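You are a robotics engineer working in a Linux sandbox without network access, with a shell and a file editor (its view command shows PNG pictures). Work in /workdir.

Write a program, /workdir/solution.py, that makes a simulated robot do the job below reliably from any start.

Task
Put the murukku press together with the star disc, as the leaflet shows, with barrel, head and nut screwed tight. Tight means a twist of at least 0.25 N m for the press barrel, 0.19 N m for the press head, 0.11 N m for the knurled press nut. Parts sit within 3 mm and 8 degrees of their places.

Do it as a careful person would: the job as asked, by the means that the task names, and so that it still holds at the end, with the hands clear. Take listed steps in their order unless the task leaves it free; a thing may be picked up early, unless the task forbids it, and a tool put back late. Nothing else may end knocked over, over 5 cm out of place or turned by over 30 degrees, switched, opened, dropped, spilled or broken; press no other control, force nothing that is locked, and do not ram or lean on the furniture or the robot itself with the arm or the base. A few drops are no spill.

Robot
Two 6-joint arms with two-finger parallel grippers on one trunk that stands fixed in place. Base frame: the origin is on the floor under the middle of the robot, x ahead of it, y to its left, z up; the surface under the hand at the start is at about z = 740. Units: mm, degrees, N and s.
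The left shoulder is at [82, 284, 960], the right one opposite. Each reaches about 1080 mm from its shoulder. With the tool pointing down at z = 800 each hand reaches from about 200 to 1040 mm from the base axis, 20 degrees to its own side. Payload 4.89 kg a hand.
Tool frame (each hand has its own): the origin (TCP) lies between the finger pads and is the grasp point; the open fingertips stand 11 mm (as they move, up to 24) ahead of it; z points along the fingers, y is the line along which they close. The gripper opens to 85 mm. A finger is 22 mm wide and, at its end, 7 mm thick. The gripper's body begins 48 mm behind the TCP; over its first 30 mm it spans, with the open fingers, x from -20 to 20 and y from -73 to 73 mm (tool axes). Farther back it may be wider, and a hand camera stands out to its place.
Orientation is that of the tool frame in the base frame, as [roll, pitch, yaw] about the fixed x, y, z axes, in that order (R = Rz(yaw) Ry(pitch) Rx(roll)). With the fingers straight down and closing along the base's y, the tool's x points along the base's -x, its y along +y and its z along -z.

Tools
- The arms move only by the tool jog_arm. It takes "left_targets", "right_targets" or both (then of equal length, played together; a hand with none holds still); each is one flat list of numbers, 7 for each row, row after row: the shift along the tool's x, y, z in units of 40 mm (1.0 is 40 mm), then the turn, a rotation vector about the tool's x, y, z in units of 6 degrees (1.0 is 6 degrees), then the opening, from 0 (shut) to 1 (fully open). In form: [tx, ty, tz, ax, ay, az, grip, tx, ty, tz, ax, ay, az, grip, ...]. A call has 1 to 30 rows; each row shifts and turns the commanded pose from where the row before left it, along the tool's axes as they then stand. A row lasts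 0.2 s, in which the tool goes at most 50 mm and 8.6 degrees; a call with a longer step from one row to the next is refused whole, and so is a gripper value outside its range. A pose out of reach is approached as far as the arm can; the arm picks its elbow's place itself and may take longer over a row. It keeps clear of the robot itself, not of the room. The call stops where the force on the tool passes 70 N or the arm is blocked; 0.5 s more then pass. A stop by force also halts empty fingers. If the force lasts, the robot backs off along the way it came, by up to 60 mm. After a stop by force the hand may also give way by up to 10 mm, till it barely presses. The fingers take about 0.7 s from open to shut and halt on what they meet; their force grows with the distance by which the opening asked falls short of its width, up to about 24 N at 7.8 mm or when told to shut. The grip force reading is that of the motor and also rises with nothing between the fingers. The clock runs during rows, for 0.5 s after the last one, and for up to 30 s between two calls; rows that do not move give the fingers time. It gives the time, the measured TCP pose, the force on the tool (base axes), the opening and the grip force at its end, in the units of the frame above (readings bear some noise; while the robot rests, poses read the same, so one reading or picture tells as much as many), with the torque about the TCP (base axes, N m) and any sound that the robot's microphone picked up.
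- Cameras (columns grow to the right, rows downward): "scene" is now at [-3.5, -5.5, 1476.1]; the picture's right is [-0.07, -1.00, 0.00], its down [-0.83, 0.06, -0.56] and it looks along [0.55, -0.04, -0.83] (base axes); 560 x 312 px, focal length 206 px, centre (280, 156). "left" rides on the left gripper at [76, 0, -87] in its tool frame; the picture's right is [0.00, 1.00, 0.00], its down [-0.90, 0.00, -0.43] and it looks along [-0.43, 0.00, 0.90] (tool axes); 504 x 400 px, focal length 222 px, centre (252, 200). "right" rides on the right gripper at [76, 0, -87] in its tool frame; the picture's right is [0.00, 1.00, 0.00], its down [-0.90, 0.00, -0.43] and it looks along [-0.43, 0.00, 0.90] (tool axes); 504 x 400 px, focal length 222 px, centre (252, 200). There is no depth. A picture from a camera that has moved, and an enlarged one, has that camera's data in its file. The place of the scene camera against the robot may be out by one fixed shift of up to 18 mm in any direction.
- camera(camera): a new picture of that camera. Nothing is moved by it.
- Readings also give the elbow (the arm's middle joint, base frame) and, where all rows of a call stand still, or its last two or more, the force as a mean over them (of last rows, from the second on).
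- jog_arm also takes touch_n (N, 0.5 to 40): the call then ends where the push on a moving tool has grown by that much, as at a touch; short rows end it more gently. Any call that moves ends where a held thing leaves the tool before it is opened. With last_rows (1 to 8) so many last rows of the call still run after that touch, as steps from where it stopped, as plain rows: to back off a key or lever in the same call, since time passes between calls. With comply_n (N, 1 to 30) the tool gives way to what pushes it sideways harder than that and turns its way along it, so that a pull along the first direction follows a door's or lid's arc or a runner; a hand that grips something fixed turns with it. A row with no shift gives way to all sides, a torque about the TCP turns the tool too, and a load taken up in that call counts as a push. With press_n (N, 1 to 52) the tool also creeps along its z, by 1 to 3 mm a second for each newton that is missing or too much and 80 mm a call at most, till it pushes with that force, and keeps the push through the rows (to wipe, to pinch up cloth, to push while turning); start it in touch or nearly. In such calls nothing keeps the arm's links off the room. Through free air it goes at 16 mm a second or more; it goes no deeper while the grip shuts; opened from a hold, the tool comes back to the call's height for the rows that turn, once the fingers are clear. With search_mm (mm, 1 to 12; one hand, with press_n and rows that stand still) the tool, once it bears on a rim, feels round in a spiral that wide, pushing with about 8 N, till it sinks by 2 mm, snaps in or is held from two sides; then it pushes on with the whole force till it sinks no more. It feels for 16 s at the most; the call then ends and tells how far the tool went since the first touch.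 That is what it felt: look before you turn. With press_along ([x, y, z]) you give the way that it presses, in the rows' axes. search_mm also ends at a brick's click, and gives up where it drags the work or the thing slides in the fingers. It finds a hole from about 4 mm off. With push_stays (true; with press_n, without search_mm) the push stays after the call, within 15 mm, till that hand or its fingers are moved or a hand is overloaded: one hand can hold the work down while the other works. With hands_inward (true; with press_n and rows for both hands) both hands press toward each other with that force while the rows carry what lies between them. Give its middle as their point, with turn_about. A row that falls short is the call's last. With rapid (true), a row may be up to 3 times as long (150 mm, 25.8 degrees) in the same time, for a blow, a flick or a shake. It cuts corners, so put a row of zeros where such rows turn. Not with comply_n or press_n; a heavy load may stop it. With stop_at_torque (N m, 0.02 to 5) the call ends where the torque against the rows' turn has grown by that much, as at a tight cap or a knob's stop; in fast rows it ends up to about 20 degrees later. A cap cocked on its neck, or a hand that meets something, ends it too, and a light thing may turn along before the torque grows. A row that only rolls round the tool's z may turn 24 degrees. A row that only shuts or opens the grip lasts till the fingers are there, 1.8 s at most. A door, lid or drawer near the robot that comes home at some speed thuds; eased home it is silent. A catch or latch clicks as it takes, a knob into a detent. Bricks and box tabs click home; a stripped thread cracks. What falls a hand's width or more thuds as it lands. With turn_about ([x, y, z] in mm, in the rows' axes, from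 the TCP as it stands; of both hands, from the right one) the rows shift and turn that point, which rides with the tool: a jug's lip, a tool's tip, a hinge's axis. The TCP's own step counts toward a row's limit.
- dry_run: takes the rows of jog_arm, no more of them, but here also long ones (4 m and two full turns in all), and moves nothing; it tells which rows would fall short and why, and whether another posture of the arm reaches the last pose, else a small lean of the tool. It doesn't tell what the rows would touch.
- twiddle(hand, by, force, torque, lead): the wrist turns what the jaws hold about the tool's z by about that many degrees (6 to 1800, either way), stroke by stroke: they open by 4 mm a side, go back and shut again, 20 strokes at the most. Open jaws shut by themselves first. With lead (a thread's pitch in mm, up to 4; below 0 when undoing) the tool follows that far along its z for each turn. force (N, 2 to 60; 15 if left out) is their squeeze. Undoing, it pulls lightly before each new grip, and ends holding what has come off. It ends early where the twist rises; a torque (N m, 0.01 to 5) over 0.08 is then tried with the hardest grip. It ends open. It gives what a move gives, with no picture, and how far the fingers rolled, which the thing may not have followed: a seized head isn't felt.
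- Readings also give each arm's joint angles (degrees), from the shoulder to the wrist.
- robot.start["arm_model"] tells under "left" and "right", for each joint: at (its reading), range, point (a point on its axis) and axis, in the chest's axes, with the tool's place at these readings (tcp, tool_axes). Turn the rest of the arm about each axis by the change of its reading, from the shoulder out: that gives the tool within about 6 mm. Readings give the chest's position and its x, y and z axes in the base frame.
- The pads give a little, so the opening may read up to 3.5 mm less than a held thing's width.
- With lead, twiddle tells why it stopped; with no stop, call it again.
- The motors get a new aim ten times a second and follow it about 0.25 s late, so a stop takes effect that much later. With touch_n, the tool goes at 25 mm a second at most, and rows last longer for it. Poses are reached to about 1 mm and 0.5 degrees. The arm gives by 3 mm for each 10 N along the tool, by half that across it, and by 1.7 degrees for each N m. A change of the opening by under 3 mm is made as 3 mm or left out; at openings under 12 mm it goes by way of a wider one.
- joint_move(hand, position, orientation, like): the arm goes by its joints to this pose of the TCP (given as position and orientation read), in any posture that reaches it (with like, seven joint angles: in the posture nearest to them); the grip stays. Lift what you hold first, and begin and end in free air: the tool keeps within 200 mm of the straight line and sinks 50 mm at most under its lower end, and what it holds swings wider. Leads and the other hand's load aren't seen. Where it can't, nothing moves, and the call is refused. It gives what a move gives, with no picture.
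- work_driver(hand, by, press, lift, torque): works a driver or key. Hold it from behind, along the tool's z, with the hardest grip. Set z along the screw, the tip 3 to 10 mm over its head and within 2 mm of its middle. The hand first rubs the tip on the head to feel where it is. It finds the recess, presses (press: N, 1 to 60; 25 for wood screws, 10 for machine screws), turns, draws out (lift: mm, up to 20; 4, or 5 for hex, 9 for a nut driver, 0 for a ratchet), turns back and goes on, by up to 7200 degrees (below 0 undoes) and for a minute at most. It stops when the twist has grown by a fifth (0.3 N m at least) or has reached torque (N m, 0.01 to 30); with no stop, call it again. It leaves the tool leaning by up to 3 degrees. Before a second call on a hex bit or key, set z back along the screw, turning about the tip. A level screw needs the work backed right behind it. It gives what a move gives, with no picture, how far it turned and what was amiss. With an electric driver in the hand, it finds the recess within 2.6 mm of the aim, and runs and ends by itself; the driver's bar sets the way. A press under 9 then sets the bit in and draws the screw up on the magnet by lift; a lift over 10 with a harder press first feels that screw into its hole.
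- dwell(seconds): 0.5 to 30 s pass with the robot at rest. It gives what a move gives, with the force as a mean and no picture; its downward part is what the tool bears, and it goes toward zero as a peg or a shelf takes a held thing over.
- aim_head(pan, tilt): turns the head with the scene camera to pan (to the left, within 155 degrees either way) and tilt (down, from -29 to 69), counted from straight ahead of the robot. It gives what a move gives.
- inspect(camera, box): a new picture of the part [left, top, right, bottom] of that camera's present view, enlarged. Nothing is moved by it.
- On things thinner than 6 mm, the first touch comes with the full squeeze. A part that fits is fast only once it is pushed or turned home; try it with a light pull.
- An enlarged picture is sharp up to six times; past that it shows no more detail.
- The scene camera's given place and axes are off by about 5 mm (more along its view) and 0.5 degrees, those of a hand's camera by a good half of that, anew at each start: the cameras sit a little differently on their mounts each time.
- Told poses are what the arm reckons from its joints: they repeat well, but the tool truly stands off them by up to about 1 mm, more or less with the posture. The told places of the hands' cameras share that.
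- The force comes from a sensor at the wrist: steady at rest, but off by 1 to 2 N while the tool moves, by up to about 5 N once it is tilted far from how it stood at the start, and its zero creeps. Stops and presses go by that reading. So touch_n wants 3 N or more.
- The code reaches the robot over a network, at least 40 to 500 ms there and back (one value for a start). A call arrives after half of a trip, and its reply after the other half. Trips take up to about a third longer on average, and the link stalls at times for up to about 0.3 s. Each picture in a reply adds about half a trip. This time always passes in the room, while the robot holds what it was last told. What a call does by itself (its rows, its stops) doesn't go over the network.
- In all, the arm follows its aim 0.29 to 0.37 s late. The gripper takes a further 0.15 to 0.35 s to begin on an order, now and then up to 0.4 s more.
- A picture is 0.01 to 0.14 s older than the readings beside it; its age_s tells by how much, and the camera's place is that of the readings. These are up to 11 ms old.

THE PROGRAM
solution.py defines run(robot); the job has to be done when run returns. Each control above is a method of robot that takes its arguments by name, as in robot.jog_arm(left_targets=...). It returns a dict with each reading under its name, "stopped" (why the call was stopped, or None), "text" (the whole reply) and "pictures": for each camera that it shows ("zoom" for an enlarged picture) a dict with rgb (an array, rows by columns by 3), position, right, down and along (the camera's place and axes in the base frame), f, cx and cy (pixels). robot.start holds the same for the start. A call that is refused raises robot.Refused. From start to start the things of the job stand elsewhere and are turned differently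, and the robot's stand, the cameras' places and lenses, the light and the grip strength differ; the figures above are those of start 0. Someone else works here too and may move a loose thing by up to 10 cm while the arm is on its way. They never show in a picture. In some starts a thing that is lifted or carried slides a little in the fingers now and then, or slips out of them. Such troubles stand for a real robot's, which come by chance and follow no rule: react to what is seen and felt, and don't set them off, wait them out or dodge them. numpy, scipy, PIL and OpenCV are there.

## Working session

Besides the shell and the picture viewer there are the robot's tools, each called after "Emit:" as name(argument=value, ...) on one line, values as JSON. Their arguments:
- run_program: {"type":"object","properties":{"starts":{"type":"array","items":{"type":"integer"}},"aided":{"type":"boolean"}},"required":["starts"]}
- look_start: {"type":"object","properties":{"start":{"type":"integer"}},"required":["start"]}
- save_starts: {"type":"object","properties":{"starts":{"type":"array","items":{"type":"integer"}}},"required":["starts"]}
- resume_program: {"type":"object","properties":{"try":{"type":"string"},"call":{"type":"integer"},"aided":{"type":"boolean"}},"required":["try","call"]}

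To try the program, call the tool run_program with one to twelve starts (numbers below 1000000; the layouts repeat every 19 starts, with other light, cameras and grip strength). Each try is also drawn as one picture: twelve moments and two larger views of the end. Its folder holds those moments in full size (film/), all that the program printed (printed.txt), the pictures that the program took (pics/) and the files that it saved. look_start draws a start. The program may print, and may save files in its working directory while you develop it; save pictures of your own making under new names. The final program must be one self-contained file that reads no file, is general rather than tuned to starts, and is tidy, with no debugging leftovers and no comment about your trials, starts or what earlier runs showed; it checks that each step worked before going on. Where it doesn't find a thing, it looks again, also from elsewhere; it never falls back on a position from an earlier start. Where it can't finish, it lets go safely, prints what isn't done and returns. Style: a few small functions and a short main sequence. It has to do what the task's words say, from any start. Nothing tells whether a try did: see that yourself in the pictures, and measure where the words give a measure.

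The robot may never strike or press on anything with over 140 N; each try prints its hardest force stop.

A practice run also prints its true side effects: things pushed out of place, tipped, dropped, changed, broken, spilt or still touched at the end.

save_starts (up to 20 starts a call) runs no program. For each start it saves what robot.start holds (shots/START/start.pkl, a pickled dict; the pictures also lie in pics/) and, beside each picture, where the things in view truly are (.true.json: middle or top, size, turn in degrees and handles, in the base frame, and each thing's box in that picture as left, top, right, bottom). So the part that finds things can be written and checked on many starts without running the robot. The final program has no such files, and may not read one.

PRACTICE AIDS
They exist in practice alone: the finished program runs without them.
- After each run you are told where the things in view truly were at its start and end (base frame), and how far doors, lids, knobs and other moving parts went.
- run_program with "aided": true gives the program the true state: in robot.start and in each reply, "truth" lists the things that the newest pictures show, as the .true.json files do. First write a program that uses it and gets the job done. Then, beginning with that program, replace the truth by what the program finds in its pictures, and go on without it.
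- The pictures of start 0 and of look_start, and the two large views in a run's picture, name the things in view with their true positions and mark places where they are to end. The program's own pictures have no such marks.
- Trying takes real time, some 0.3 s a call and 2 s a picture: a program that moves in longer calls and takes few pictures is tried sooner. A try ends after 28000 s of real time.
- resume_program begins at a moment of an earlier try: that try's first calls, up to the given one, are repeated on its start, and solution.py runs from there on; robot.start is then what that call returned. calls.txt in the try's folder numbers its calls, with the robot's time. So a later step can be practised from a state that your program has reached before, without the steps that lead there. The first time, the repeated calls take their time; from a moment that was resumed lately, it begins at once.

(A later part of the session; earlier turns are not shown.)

```bash
cd /workdir && cat dev/geo.py dev/shapes.py dev/vision.py
```

```text
from collections import namedtuple
from functools import lru_cache
from itertools import product

import cv2
import numpy as np
from scipy.ndimage import percentile_filter
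from scipy.spatial.transform import Rotation

X, Y, UP = np.eye(3)
TABLE, BOARD, POST = 740.0, 748.0, 756.5
CAMERA, FRAME, FOCAL = np.array([76, 0, -87]), np.array([504, 400]), 222


class Trouble(Exception):
    """A step did not go as it should."""


# ---------------------------------------------------------------- geometry

def unit(v):
    return v / np.linalg.norm(v, axis=-1, keepdims=True)


def turn(axis, degrees=1.0):
    return Rotation.from_rotvec(np.multiply(axis, np.radians(degrees))).as_matrix()


def rotvec(R):
    return np.degrees(Rotation.from_matrix(R).as_rotvec())


def bearing(v):
    return np.degrees(np.arctan2(v[1], v[0]))


def pose(p=(0, 0, 0), R=np.eye(3)):
    T = np.eye(4)
    T[:3, :3], T[:3, 3] = R, p
    return T


def apply(T, points):
    return points @ T[:3, :3].T + T[:3, 3]


def tilt(T):
    return np.degrees(np.arccos(np.clip(T[2, 2], -1, 1)))


def tool(azimuth, lean=0.0):
    """Tool axes with the camera towards azimuth; a positive lean points the fingers that way."""
    return turn(UP, azimuth) @ np.diag([1.0, -1.0, -1.0]) @ turn(Y, lean)


def fingertip(width):
    """How far the fingertips stand ahead of the TCP at this opening."""
    return np.sqrt(57.15 ** 2 - (width / 2 - 6) ** 2) - 32.97


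def box(x, y, z):
    return np.array([[a, b, c] for a in x for b in y for c in z], float)


def in_work_area(points):
    return np.all((points[..., :2] > [130, -620]) & (points[..., :2] < [960, 500]), axis=-1)


def moved(T, shift):
    return pose(shift) @ T

# ---------------------------------------------------------------- the parts

class Outline:
    """A circle (given its radius) or a polygon round the origin, as evenly spaced points."""

    def __init__(self, shape, spacing):
        if np.isscalar(shape):
            angles = np.linspace(0, 2 * np.pi, 90, endpoint=False)
            shape = shape * np.c_[np.cos(angles), np.sin(angles)]
        corners = np.array([*shape, shape[0]]) @ [1, 1j]
        run = np.r_[0, np.cumsum(np.abs(np.diff(corners)))]
        at = np.linspace(0, run[-1], max(16, int(run[-1] / spacing)), endpoint=False) + 0.4
        self.points = np.interp(at, run, corners)
        self.along = np.interp(at + 0.3, run, corners) - np.interp(at - 0.3, run, corners)
        self.along /= np.abs(self.along)
        self.size = np.abs(self.points).max()
        order = np.argsort(np.angle(self.points))
        self.polar = np.angle(self.points[order]), np.abs(self.points[order])

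    def beyond(self, xy):
        return np.abs(xy) - np.interp(np.angle(xy), *self.polar)


class Piece:
    """An outline drawn up from height low to high, perhaps with a hole through it."""

    def __init__(self, colour, low, high, outer, hole=None, x=0.0, spacing=2.0):
        self.colour, self.low, self.high, self.x, self.spacing = colour, low, high, x, spacing
        self.raised = lambda rise: Piece(colour, low + rise, high + rise, outer, hole, x, spacing)
        self.outer = Outline(outer, spacing)
        self.hole = None if hole is None else Outline(hole, spacing / 1.5)
        rims = [(o, z) for o in (self.outer, self.hole) if o for z in {low, high}]
        self.points = np.vstack([np.c_[o.points.real + x, o.points.imag, 0 * o.points.real + z] for o, z in rims])
        self.along = np.vstack([np.c_[o.along.real, o.along.imag, 0 * o.along.real] for o, _ in rims])
        face = np.outer(np.arange(1, 0.3, -22 / self.outer.size), self.outer.points[::4]).ravel() + x
        levels = np.linspace(low, high, int(np.ceil((high - low) / 10)) + 1)
        self.cloud = np.array([[p.real, p.imag, z] for p in face for z in levels])

    def sides(self, eye):
        """Points on the side contours, as seen from eye."""
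        o = self.outer
        facing = ((eye[0] - self.x + 1j * eye[1] - o.points) / o.along).imag
        i = np.flatnonzero(facing * np.roll(facing, -1) < 0)
        j = (i + 1) % len(facing)
        xy = (o.points[i] * facing[j] - o.points[j] * facing[i]) / (facing[j] - facing[i])
        heights = np.arange(self.low + 1, self.high - 0.9, self.spacing)
        return np.array([[p.real + self.x, p.imag, z] for p in xy for z in heights]).reshape(-1, 3)

    def hides(self, points, eye):
        ray = unit(eye - points)
        bounds = (np.array([[self.low + 0.1], [self.high - 0.1]]) - points[:, 2]) / (ray[:, 2] + 1e-9)
        near, far = np.maximum(bounds.min(0), 0.3), np.minimum(bounds.max(0), 600)
        start, step = points[:, :2] @ [1, 1j] - self.x, ray[:, :2] @ [1, 1j]
        closest = np.clip(-(start / step).real, near, far)
        xy = start + step * np.array([near, closest, far])
        hidden = (far > near) & (self.outer.beyond(xy).min(0) < -0.3)
        return hidden & (self.hole.beyond(xy).max(0) > 0.3) if self.hole else hidden


class Part:
    """Pieces on a common axis z, with the origin at the middle of the part's foot.

    patch is the least area that shows its colour; slants and falls are the turns in which it may lie at first
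    and after a mishap; period is the turn about its axis after which it looks the same (0 if it is round)."""

    def __init__(self, name, pieces, patch, slants=(0 * Y,), falls=(), period=0, shiny=False):
        self.name, self.pieces, self.patch, self.period = name, pieces, patch, period
        self.slants, self.falls, self.upset = slants, falls, False
        self.colour, self.shiny, self.cloud = pieces[0].colour, shiny, np.vstack([piece.cloud for piece in pieces])
        self.points = np.vstack([piece.points for piece in pieces])
        _, same, count = np.unique(self.points, axis=0, return_inverse=True, return_counts=True)
        self.seamless = count[same.ravel()] == 1
        self.middle = (self.points.min(0) + self.points.max(0)) / 2
        self.size = np.linalg.norm(self.points - self.middle, axis=1).max()

    def edges(self, T, eye, others=()):
        """Visible edge points, their directions (both in the part's frame) and colours."""
        sides = [piece.sides(apply(np.linalg.inv(T), eye)) for piece in self.pieces]
        points = np.vstack([self.points, *sides])
        along = np.vstack([piece.along for piece in self.pieces] + [UP + 0 * side for side in sides])
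        counts = [len(piece.points) for piece in self.pieces] + [len(side) for side in sides]
        colours = np.repeat([piece.colour for piece in self.pieces] * 2, counts)
        seen = np.r_[self.seamless, np.ones(len(points) - len(self.points), bool)]
        for part, place in [(self, T), *others]:
            back = np.linalg.inv(place)
            for piece in part.pieces:
                seen &= ~piece.hides(apply(back @ T, points), apply(back, eye))
        return points[seen], along[seen], colours[seen]


BRASS, RED, PALE = range(3)
STAR = [((9.5, 4.6)[k % 2] * turn(UP, 30 * k)[:2, 0]) for k in range(12)]
ARM = [(59.6, 2.5), (58, 5.6), (55.3, 6.8), (12, 10.8), (-6.5, 10.8), (-9.7, 9.5), (-10.8, 6.5)]
ARM = ARM + [(x, -y) for x, y in reversed(ARM)]

SHEET = [(-155, -210), (155, -210), (155, 210), (-155, 210)]

RING = Part("ring", [Piece(BRASS, 0.4, 3.9, 28.3, 18), Piece(BRASS, 3.9, 17.5, 28.3, 24.5)], 700)
DISC = Part("star disc", [Piece(BRASS, 0, 2, 23.5, STAR)], 800, period=60)
BARREL = Part("barrel", [Piece(PALE, 0, 90, 23.8, 22.7)], 1900, (0 * Y, 90 * Y), shiny=True)
PISTON = Part("piston", [Piece(PALE, 1, 18, 20.4), Piece(PALE, 18, 30, 8)], 600, (0 * Y, 20 * Y), (90 * Y, 136 * Y))
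HEAD = Part("head", [Piece(BRASS, 0, 12, 28.3, 24.5), Piece(BRASS, 12, 16, 28.3), Piece(BRASS, 16, 25, 10.3),
                     Piece(PALE, 25, 62, 6.5), Piece(PALE, 62, 66, 11), Piece(PALE, 66, 77.7, 4.9),
                     Piece(PALE, 77.7, 90, 2.9)], 700, (0 * Y, 109 * Y))
CRANK = Part("crank", [Piece(PALE, 0, 12, ARM, 5.25), Piece(PALE, 12, 37.7, 3, x=51.7)], 500,
             falls=(93 * X, -93 * X, -157 * Y), period=360)
WASHER = Part("washer", [Piece(PALE, 1.7, 1.7, 9, 3.6, spacing=1.5)], 70)
NUT = Part("nut", [Piece(BRASS, 0.4, 11, 10.9), Piece(BRASS, 15.7, 15.7, 8.4)], 180, falls=(90 * Y, 158 * Y, 180 * Y))
GRIP = Part("grip", [Piece(RED, 0.4, 28, 8.8, 3.5)], 120, falls=(90 * Y,))
SPARES = [Part("spare disc", [Piece(PALE, 2, 2, 23.5)], 800) for _ in range(2)]
LEAFLET = Part("leaflet", [Piece(PALE, 0, 0, SHEET, spacing=8)], 0, (-59 * Y,))

# ---------------------------------------------------------------- seeing

def table_tint(shots):
    """The colour of the table top, which is the commonest bright one in these pictures."""
    rgb = np.vstack([cv2.GaussianBlur(shot["rgb"], (0, 0), 2)[:300:4, ::4].reshape(-1, 3) for shot in shots]) + 2.0
    blue = np.log(rgb[:, 2] / rgb[:, 0])
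    counts, levels = np.histogram(blue, np.arange(-0.8, 0.3, 0.01), weights=rgb[:, 2] ** 2)
    commonest = levels[np.convolve(counts, [1, 2, 3, 2, 1], "same").argmax()] + 0.005
    tint = np.median(rgb[np.abs(blue - commonest) < 0.02], axis=0)
    return np.float32(tint / tint.mean())


class Picture:
    """A picture from a hand's camera, reduced to the parts' colours and to its edges."""

    def __init__(self, shot, hand, error, tint, covers):
        self.shot, self.hand, self.covers = shot, hand, covers
        self.rgb = shot["rgb"] / tint
        r, g, b = np.moveaxis(np.log(cv2.GaussianBlur(self.rgb, (0, 0), 1.7) + 3), 2, 0)
        shrink = np.clip((shot["position"][2] - TABLE) / shot["f"] / 8, 0.02, 0.12)
        ground = percentile_filter(cv2.resize(b - r, None, fx=shrink, fy=shrink, interpolation=cv2.INTER_AREA), 70, 15)
        blue = b - r - cv2.resize(np.clip(ground, -0.1, 0), r.shape[::-1])
        pale = np.minimum((blue - 0.03) / 0.05, (g - np.percentile(g, 80) + 1.1) / 0.3)
        self.colours = np.clip([(g - b - 0.4) / 0.2, (r - g - 0.5) / 0.2, pale], 0, 1)
        self.mount(error)

    def mount(self, error):
        """Place the camera, given the error of its mount (shift and turn in the tool's axes)."""
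        R, shot = self.hand[:3, :3], self.shot
        self.eye = shot["position"] + R @ error[:3]
        self.axes = np.array([shot["right"], shot["down"], shot["along"]]) @ turn(R @ error[3:]).T

    def project(self, points):
        """Pixel positions as complex numbers."""
        q = (points - self.eye) @ self.axes.T
        centre = self.shot["cx"] - 0.5 + 1j * (self.shot["cy"] - 0.5)
        return centre + self.shot["f"] * (q[..., 0] + 1j * q[..., 1]) / np.maximum(q[..., 2], 5)

    def scale(self, point):
        return self.shot["f"] / max((point - self.eye) @ self.axes[2], 5)

    def free(self, covers):
        """A mask of the picture without its border and without the hulls of these sets of points."""
        mask = np.pad(np.ones(np.subtract(self.rgb.shape[:2], 4), np.uint8), 2)
        for uv in map(self.project, covers):
            cv2.fillConvexPoly(mask, cv2.convexHull(np.c_[uv.real, uv.imag].astype(np.int32)), 0)
        return mask

    @lru_cache(10)
    def layers(self, blur):
        """Maps of each colour's edges (their doubled direction), of each colour, of any, and of the free view."""
        light = np.log(cv2.GaussianBlur(self.rgb, (0, 0), blur) + 15)
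        slope = (cv2.Sobel(light, -1, 1, 0) + 1j * cv2.Sobel(light, -1, 0, 1)) * (blur / 8)
        around = np.ones((2 * int(2 * blur) + 1,) * 2, np.uint8)
        free = cv2.erode(self.free(self.covers), around)
        brass, red = (cv2.dilate(colour, around) for colour in self.colours[:2])
        common, power = slope.sum(2) / 3, (slope.real ** 2 + slope.imag ** 2).sum(2)
        square, edges = (slope ** 2).sum(2), []
        for gate, shading in zip((brass, red, 1 - 0.7 * np.maximum(brass, red)), (0.2, 0.5, 1.0)):
            shade = 3 * (1 - shading ** 2) * common ** 2
            strength = np.sqrt(np.abs(power - np.abs(shade))) + 1e-6
            edges.append((square - shade) * (free * (0.15 + 0.85 * gate) / strength / (cv2.dilate(strength, around) + 0.03)))
        return np.array([*edges, *self.colours * free, self.colours.max(0) * free, free], np.complex64)

    def patches(self, part, known):
        """The places on the table behind patches of the part's colour and size that no known thing explains."""
        covers = [apply(T, piece.points) for thing, T in known for piece in thing.pieces]
        free = cv2.erode(self.free(self.covers + covers), np.ones((5, 5), np.uint8))
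        _, _, stats, middles = cv2.connectedComponentsWithStats(free * (self.colours[part.colour] > 0.5))
        rays = np.c_[(middles - [self.shot["cx"], self.shot["cy"]]) / self.shot["f"], np.ones(len(middles))] @ self.axes
        depths = (TABLE + 20 - self.eye[2]) / rays[:, 2]
        areas = stats[:, 4] * (depths / self.shot["f"]) ** 2
        spots = self.eye + rays * depths[:, None]
        return spots[(areas > part.patch) & (areas < 12000) & (depths > 0) & in_work_area(spots)]

    def pixels(self, uv):
        return tuple(np.clip(np.rint(at).astype(int), 0, size - 1) for at, size in zip((uv.imag, uv.real), self.rgb.shape))

    def sample(self, blur, layers, uv):
        return self.layers(min(1, 1.5, 2.2, 3.2, key=lambda level: abs(level - blur)))[(layers, *self.pixels(uv))]

    def brightness(self, points):
        return self.rgb[self.pixels(self.project(points))].sum(1) + 1

    def shows(self, points):
        """The share of these points that lie in the free view."""
        return self.sample(1, -1, self.project(points)).real.mean()

    def outline(self, part, T, others=()):
        """A part's visible edge points, their pixels, their normals in the picture and their colours."""
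        points, along, colours = part.edges(T, self.eye, others)
        uv = self.project(apply(T, points))
        normals = 1j * (self.project(apply(T, points + 0.1 * along)) - uv) + 1e-9
        return points, uv, normals / np.abs(normals), colours

    def silhouette(self, part, T):
        """Points that the part covers, their colours, and points just around these (in the part's frame)."""
        eye = apply(np.linalg.inv(T), self.eye)
        ray = unit(part.middle - eye)
        ticks = np.linspace(-1.4, 1.4, 29) * part.size
        grid = part.middle + box(ticks, ticks, [0]) @ np.linalg.svd([ray])[2][[1, 2, 0]]
        behind = grid + unit(grid - eye) * part.size
        colours = np.full(len(grid), -1)
        for piece in reversed(part.pieces):
            colours[piece.hides(behind, eye)] = piece.colour
        inside = colours >= 0
        around = cv2.dilate(inside.reshape(29, 29).astype(np.uint8), np.ones((5, 5), np.uint8)).ravel() > inside
        return grid[inside], colours[inside], grid[around]


def nudge(T, change, about):
    """T shifted by change[:3] and turned by change[3:] about one of its own points."""
    centre = apply(T, about)
    return pose(centre + change[:3], turn(change[3:])) @ pose(-centre) @ T


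def edge_offsets(picture, part, T, reach, others=()):
    """Where the picture's edges lie off the part's outline, within about reach mm."""
    scale = picture.scale(apply(T, part.middle))
    blur, spread = np.clip(reach * scale / 2.5, 1, 3), max(reach * scale, 1.2)
    points, uv, normals, colours = picture.outline(part, T, others)
    steps = np.linspace(-2.5, 2.5, 21) * spread
    found = picture.sample(blur, colours[:, None], uv[:, None] + normals[:, None] * steps)
    match = np.maximum((found / normals[:, None] ** 2).real, 0)
    weights = match ** 3 * np.exp(-0.5 * (steps / spread) ** 2)
    total = weights.sum(1) + 1e-6
    free = picture.sample(blur, -1, uv).real > 0
    support = (match * np.exp(-0.5 * (steps / spread) ** 2)).max(1)
    return points[free], normals[free], (weights @ steps / total)[free], support[free], scale


def slopes(function, size):
    return np.array([(function(0.01 * step) - function(-0.01 * step)) / 0.02 for step in np.eye(size)]).T


def fit(part, T, pictures, doubt, others=(), reach=2.5, axes=np.eye(3)):
    """Pull a part's pose onto the pictures' edges; returns it with the share of the outline that is borne out.

    doubt holds how far T may be off: shifts along the axes in mm and turns about them in degrees."""
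    scaled = np.kron(np.eye(2), axes) / doubt
    first, change, prior = T, np.zeros(6), scaled @ scaled.T
    for reach in np.r_[np.geomspace(reach, 0.4, 9), 0.35, 0.35, 0.35]:
        T, A, b, supports = nudge(first, change, part.middle), prior.copy(), -prior @ change, []
        for picture in pictures:
            points, normals, offsets, support, scale = edge_offsets(picture, part, T, reach, others)
            J = slopes(lambda d: (picture.project(apply(nudge(first, change + d, part.middle), points)) / normals).real, 6)
            weighted = J.T * support ** 2 / (4 * (reach * scale) ** 2 + 4)
            A, b = A + weighted @ J, b + 1.5 * weighted @ offsets
            supports.append(support)
        change = change + np.linalg.solve(A, b)
    supports = np.concatenate(supports)
    return nudge(first, change, part.middle), supports.sum() / (len(supports) + 10)


def calibrate(part, T, pictures):
    """The error of a hand camera's mount, from pictures of one resting part taken with the hand turned."""
    state = np.zeros(12)
    prior = np.diag(1 / np.square([4, 4, 4, 0.4, 0.4, 0.4, 5, 5, 0.3, 0.3, 0.3, 0.3]))

    def across(picture, points, normals, state):
        picture.mount(state[:6])
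        return (picture.project(apply(nudge(T, state[6:], part.middle), points)) / normals).real

    for reach in np.r_[np.geomspace(3, 0.4, 14), [0.35] * 6]:
        A, b = prior.copy(), -prior @ state
        for picture in pictures:
            picture.mount(state[:6])
            points, normals, offsets, support, scale = edge_offsets(picture, part, nudge(T, state[6:], part.middle), reach)
            J = slopes(lambda d: across(picture, points, normals, state + d), 12)
            weighted = J.T * support ** 2 / (4 * (reach * scale) ** 2 + 4)
            A, b = A + weighted @ J, b + 1.5 * weighted @ offsets
        state = state + np.linalg.solve(A, b)
    return state[:6], nudge(T, state[6:], part.middle)
```

```bash
cd /workdir && cat dev/search.py dev/bench.py
```

```text
def rests(part, slant, fineness):
    """The ways a part may lie at this slant, with its middle over the origin and its lowest point at height 0."""
    sine = np.sin(np.radians(np.linalg.norm(slant) % 180))
    first, last = (-16, 17) if part is LEAFLET else (0, 360 if sine else part.period)
    for yaw in np.arange(first, last + 0.1, 80 * fineness / part.size / (1 if part.period else sine or 1)):
        T = pose(R=turn(UP, yaw) @ turn(slant)) @ pose(-part.middle)
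        yield pose(-UP * apply(T, part.points)[:, 2].min()) @ T


def some(items, count=50):
    return items[np.linspace(0, len(items) - 1, min(count, len(items))).astype(int)]


def sweep(part, T, pictures, shifts, step):
    """How well the pictures' edges and colours bear out the part at T, moved by each of these small shifts."""
    sums = np.zeros((3, 2, len(shifts)))
    for picture in pictures:
        points, _, normals, colours = picture.outline(part, T)
        inside, fills, around = picture.silhouette(part, T)
        blur = np.clip(0.55 * step * picture.scale(T[:3, 3]), 1, 4)
        tests = [(points, colours, normals ** 2), (inside, fills + 3, 1 + 0 * fills), (around, [6], [1])]
        for total, (points, layers, expected) in zip(sums, tests):
            uv = picture.project(apply(T, some(points))[:, None] + shifts)
            total[0] += (picture.sample(blur, some(np.c_[layers]), uv) / some(np.c_[expected])).real.mean(0)
            total[1] += picture.sample(blur, -1, uv).real.mean(0)
    edges, inside, around = sums[:, 0] / np.maximum(sums[:, 1], [[0.8], [0.6], [0.1]])
    mirror = part.shiny and tilt(T) < 45  # a standing barrel takes on the table's colour
    return np.maximum(edges + 0.1, 0) * np.maximum(2 * edges - 0.25 if mirror else inside - around, 0)


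def search(part, pictures, centre, half, step, floors, others=()):
    """The likeliest pose of a part that rests within half of centre, with its merit."""
    ticks, poses = np.arange(-half, half + 0.1, step), []
    shifts = box(ticks, ticks, floors) - UP * floors[0]
    for slant, sinking in [*product(part.slants, [9]), *product(part.falls * part.upset, [3])]:
        found = []
        for rest in rests(part, slant, step):
            T = moved(rest, [*centre[:2], floors[0]])
            scores = sweep(part, T, pictures, shifts, step)
            found.append((scores.max(), moved(T, shifts[scores.argmax()])))
        found = [T for score, T in sorted(found, key=lambda item: -item[0])[:25] if score > 0.08]
        for T in apart(found, lambda T: apply(T, part.size * (X if part is CRANK else UP)), 8)[:3 + 3 * part.upset]:
            T, _ = fit(part, T, pictures, [4, 4, 4, 5, 5, 5], others, 3)
            if floors[0] - sinking < apply(T, part.points)[:, 2].min() < floors[-1] + 9:
                poses.append(T)
    rate = nut_merit if part is NUT and part.upset else merit
    return max([(0, None)] + [(rate(part, T, pictures), T) for T in poses], key=lambda item: item[0])


def apart(items, place, gap):
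    """The items without those that lie within gap of an earlier one."""
    kept = []
    for item in items:
        if all(np.linalg.norm(place(item) - place(other)) > gap for other in kept):
            kept.append(item)
    return kept


def merit(part, T, pictures):
    return sweep(part, T, pictures, np.zeros((1, 3)), 1)[0]


def nut_merit(nut, T, pictures):
    """The nut's edges look alike from all sides: its silhouette and its dark hole tell how it lies."""
    scores, circle = [], unit(nut.points * [1, 1, 0])
    for picture in pictures:
        hull = picture.free([]) - picture.free([apply(T, nut.points)])
        brass = picture.colours[BRASS] * (1 - picture.free([apply(T, 2 * nut.points - nut.middle)]))
        hole, face = (picture.brightness(apply(T, radius * circle)) for radius in (2, 4.5))
        odds = np.clip(np.percentile(face / hole, 25) / 1.35, 0.8, 1.2) if tilt(T) > 135 else 1
        scores.append(0.7 * odds * ((hull * brass).sum() / np.maximum(hull, brass).sum()) ** 2)
    return np.mean(scores)


def level(part, T):
    """The same pose, but upright if it nearly is, and a round part turned about its axis so that its y is level."""
    slant = tilt(T) * (tilt(T) > 5)
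    if slant and part.period:
        return T
    yaw = bearing(T[:3, 2]) if slant else bearing(T[:3, 0]) * bool(part.period)
    return pose(apply(T, part.middle), turn(UP, yaw) @ turn(Y, slant)) @ pose(-part.middle)


def overlap(part, T, other, place):
    """Whether the middle of either thing lies on the other, seen from above."""
    offsets = np.r_[apply(T, part.cloud) - apply(place, other.middle), apply(place, other.cloud) - apply(T, part.middle)]
    return np.linalg.norm(offsets[:, :2], axis=1).min() < 8


def finds(part, pictures, known, last):
    """The poses that a part may have behind the patches which no known thing explains, with their merits."""
    spots = [spot for picture in pictures for spot in picture.patches(part, known)]
    areas = [(spot, 0.7 * part.size + 8) for spot in apart(spots, lambda spot: spot, 0.3 * part.size + 5)]
    for spot, half in areas + ([(last[:3, 3], 110)] if part is BARREL and last is not None else []):
        room = spot + part.size * box(*[np.linspace(-1, 1, 5)] * 2, [0])
        seeing = sorted(pictures, key=lambda picture: -picture.shows(room) - 0.2 * picture.scale(spot))
        seeing = [picture for picture in apart(seeing, lambda picture: picture.eye, 10)[:2] if picture.shows(room) > 0.4]
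        step = np.clip(part.size / 10, 1.5, 4)
        floors = np.arange(TABLE - 1, (POST if part in (DISC, WASHER, *SPARES) else BOARD) + 5, 2 * step)
        score, T = search(part, seeing, spot, half, step, floors)
        if score > 0.1 and in_work_area(T[:3, 3]):
            yield score * (0.4 + 0.3 * sum(picture.shows(apply(T, part.points)) ** 2 for picture in seeing)), T


# ---------------------------------------------------------------- the table

LOOSE = [RING, DISC, HEAD, *SPARES, BARREL, PISTON, CRANK, NUT, GRIP, WASHER]
# The wall at the table's right end, and a ledge on it, as points from the press's site.
WALL = np.r_[box(range(-400, 400, 50), [-640], range(0, 600, 50)), box(range(-340, -60, 30), [-595], (370, 400))]
LIFTS = (0, 15, 30, 50, 75, 110, 160, 220)
WHOLE, TILES = [0, 0, 504, 400], ([0, 0, 302, 240], [202, 0, 504, 240])


def awkwardness(arm, T):
    """Hands work best from above or from their own side, with the jaws level and the camera towards the robot."""
    x, y, z = T[:3, :3].T
    return 5 * x[0] + 40 * abs(y[2]) + 30 * (1 + z[2]) + (10 * arm.sign * z[1] - 5 * z[0]) * np.hypot(*z[:2])


class Bench:
    """Both arms, and where the things on the table are known to be."""

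    def __init__(self, robot):
        readings = dict(robot.start)
        self.arms = [Arm(robot, readings, side) for side in ("left", "right")]
        self.places, self.fitted, self.site, self.worker, self.wall = {}, [], None, None, WALL[:0]

    def other(self, arm):
        return self.arms[arm is self.arms[0]]

    def middle(self, part):
        return apply(self.places[part], part.middle)

    def neighbours(self, part, point):
        return [(thing, T) for thing, T in self.places.items()
                if thing is not part and np.linalg.norm(self.middle(thing) - point) < 140]

    def obstacles(self, arm, skip=()):
        other = self.other(arm)
        hand = apply(other.pose, box_points(other.boxes(), 4).reshape(-1, 3))
        return np.vstack([hand, self.wall] + [apply(T, thing.cloud) for thing, T in self.places.items() if thing not in skip])

    def choose(self, arm, options, width, also=lambda T: [T], skip=()):
        """Of options (cost, hand pose, ...), the handiest one that is clear of everything and within reach."""
        points, boxes, rated = self.obstacles(arm, skip), hand_boxes(width), []
        for option in options:
            room = np.min([gaps(points, boxes, T) for T in also(option[1])], axis=0)
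            if room.min() > 1:
                tightness = max(12 - room[:-1].min(), 0) + max(12 - room[-1], 0)
                rated.append((option[0] + awkwardness(arm, option[1]) + 3 * tightness, option))
        for _, option in sorted(rated, key=lambda item: item[0]):
            if all(arm.wrist_gap(points, T) > 12 and arm.reaches(T) for T in also(option[1])):
                return option[1:]
        raise Trouble(f"the {arm.side} hand has no room")

    def travel(self, arm, goal):
        """Move a hand to a pose by the lowest route that is clear of everything known."""
        start, angles, points, boxes = arm.pose, arm.solve(goal), self.obstacles(arm), arm.boxes()
        if angles is None:
            raise Trouble(f"a pose is out of the {arm.side} arm's reach")
        room = np.minimum(gaps(points, boxes, start), gaps(points, boxes, goal)) - 3
        wrist_room = min(arm.wrist_gap(points, start) - 3, arm.wrist_gap(points, goal) - 3, 8)
        for margin, lifts in product((20, 4), sorted(box(LIFTS, LIFTS, [0])[:, :2], key=sum)):
            poses = route(start, goal, arm.roll_to(angles[6]), stations(start, goal, lifts), 30 if arm.part else 45)
            if (all(np.all(gaps(points, boxes, T) >= np.minimum(room, margin)) for T in poses)
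                    and all(arm.wrist_gap(points, T) >= wrist_room for T in poses[::2])):
                break
        else:
            raise Trouble(f"the {arm.side} hand has no clear way")
        arm.follow(poses)
        if np.abs(arm.pose - goal).max() > 3:
            arm.go(goal)
        if np.abs(arm.pose - goal).max() > 5:
            raise Trouble(f"the {arm.side} arm fell short")

    def park(self, arm):
        """Take a hand off the press and out of the way."""
        if not (arm.width or arm.part):
            release(arm, 30)
        if arm.sign * (arm.pose[1, 3] - self.site[1]) < 290 or arm.pose[2, 2] > -0.9:
            spots = [(z / 20, pose([x, self.site[1] + 310 * arm.sign, z], tool(180))) for x in (480, 540) for z in (835, 890)]
            self.travel(arm, *self.choose(arm, spots, 85))

    def withdraw(self):
        if self.site is not None:
            for arm in sorted(self.arms, key=lambda arm: arm.sign * (arm.pose[1, 3] - self.site[1]), reverse=True):
                self.park(arm)

    def roles(self, part):
        """The arm on a part's side and the other one, which gets out of its way."""
        if part not in self.places:
            self.survey()
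        if part not in self.places:
            raise Trouble(f"the {part.name} is nowhere to be seen")
        arm = self.arms[bool(self.middle(part)[1] < self.site[1] - 60)]
        self.park(self.other(arm))
        return arm, self.other(arm)

    def survey(self):
        """Look over the table from above with both hands."""
        views = []
        self.withdraw()
        for arm, y in zip(self.arms, (190, -230)):
            shots = []
            arm.open(85)
            for x, aside, lean in (670, 25, -12), (580, -25, -5), (480, 25, 5), (400, -25, 10):
                self.travel(arm, pose([x, y + aside, 1020], tool(180, lean)))
                shots += [(arm.shoot(tile), arm.pose) for tile in TILES]
            arm.tint = table_tint([shot for shot, _ in shots])
            views.append([arm.picture(shot, hand) for shot, hand in shots])
        if LEAFLET not in self.places:
            self.find_leaflet(self.arms[0])
        self.update(self.loose(), views, 0)

    def find_leaflet(self, arm):
        self.travel(arm, pose([500, 170, 1000], tool(180, -35)))
        score, T = search(LEAFLET, [arm.picture(arm.shoot(WHOLE))], (880, 150), 200, 5, [TABLE])
        if score > 0.1:
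            self.places[LEAFLET] = T

    def loose(self):
        return [thing for thing in LOOSE if thing not in self.fitted]

    def update(self, missing, views, least):
        """Find these things anew in the pictures (a list for each hand); the surest find takes each place."""
        known, taken = [(thing, T) for thing, T in self.places.items() if thing not in missing], {}
        found = [(score, thing, T) for thing, pictures in product(missing, views)
                 for score, T in finds(thing, pictures, known, self.places.get(thing)) if score > least]
        for _, thing, T in sorted(found, key=lambda item: -item[0]):
            if thing not in taken and not any(overlap(thing, T, *item) for item in taken.items()):
                taken[thing] = T
        self.places.update(taken)

    def still_there(self, thing, pictures):
        if thing not in self.places:
            return False
        T = self.places[thing]
        seeing = [picture for picture in pictures if picture.shows(apply(T, thing.points)) > 0.8]
        if seeing:
            T, _ = fit(thing, T, seeing, [4, 4, 4, 4, 4, 4], reach=3)
            if merit(thing, T, seeing) < 0.2:
                return False
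        self.places[thing] = T
        return True

    def viewpoints(self, arm, point, top, overhead=25):
        """Take a hand to two poses side by side from which its camera looks down on a point."""
        def pair(T):
            return [T @ pose(30 * side * Y) for side in (-1, 1)]

        options = []
        for azimuth, lean, rise in box((180, 135, 225, 90, 270), (0, 15, 30), (0, 40)):
            R = tool(azimuth, lean)
            spot = point - overhead * R[:, 0]
            options.append((lean / 3 + rise / 4, pose(spot + R[:, 2] * (max(830, top + 25) + rise - spot[2]) / R[2, 2], R)))
        for T in sorted(pair(*self.choose(arm, options, arm.width, pair)), key=lambda T: np.linalg.norm(T - arm.pose)):
            self.travel(arm, T)
            yield

    def look(self, arm, part):
        """Find a loose part's pose from close by, following it if it was moved; returns the pictures."""
        arm.open(85)
        for _ in range(3):
            middle, wide, close = self.middle(part), [], []
            for _ in self.viewpoints(arm, middle, apply(self.places[part], part.points)[:, 2].max()):
                wide.append(arm.picture(arm.shoot(WHOLE)))
                close.append(arm.close_up(middle, part.size + 22))
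            self.update([thing for thing in self.loose() if not self.still_there(thing, wide)], [wide], 0.2)
            if np.linalg.norm(self.middle(part) - middle) < 14:
                step, floors = np.clip(part.size / 18, 1, 3), np.linspace(TABLE, POST, 5)
                score, T = search(part, close, self.middle(part), 9, step, floors, self.neighbours(part, middle))
                if score > 0.14:
                    self.places[part] = level(part, T)
                    return close
        del self.places[part]
        raise Trouble(f"the {part.name} is not where it was seen")

    def press(self):
        """The round parts that are fitted so far, as one part."""
        pieces = [piece.raised(self.places[part][2, 3] - TABLE)
                  for part in (RING, BARREL, HEAD) if part in self.fitted for piece in part.pieces]
        return Part("press", pieces, 0, shiny=BARREL in self.fitted)

    def sight_press(self, arm, height):
        """Correct the place of the press from a picture of it at this height, taken from where the hand is."""
        carried = [apply(arm.pose @ arm.in_hand, piece.points) for piece in arm.part.pieces] if arm.part else []
        picture = arm.close_up(self.site + height * UP, 50, carried)
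        above = [(part, self.places[part]) for part in (CRANK, WASHER, NUT) if part in self.fitted]
        T, support = fit(self.press(), pose(self.site), [picture], [3, 3, 0.3, 0.1, 0.1, 0.1], above)
        if support < 0.15:
            raise Trouble("the press is not where it was")
        self.shift_press(apply(T, height * UP) - self.site)

    def find_press(self):
        """Look for the press from high above, as it may have been moved."""
        arm, press = self.worker, self.press()
        self.park(self.other(arm))
        arm.open(85)
        pictures = [arm.close_up(self.site, 170) for _ in self.viewpoints(arm, self.site, TABLE + 210)]
        score, T = search(press, pictures, self.site, 110, 2.5, [TABLE])
        if score < 0.1:
            raise Trouble("the press is nowhere to be seen")
        self.shift_press(apply(T, press.middle) - self.site)

    def shift_press(self, shift):
        self.site = self.site + shift * [1, 1, 0]
        self.places.update({part: moved(self.places[part], shift * [1, 1, 0]) for part in self.fitted})
```

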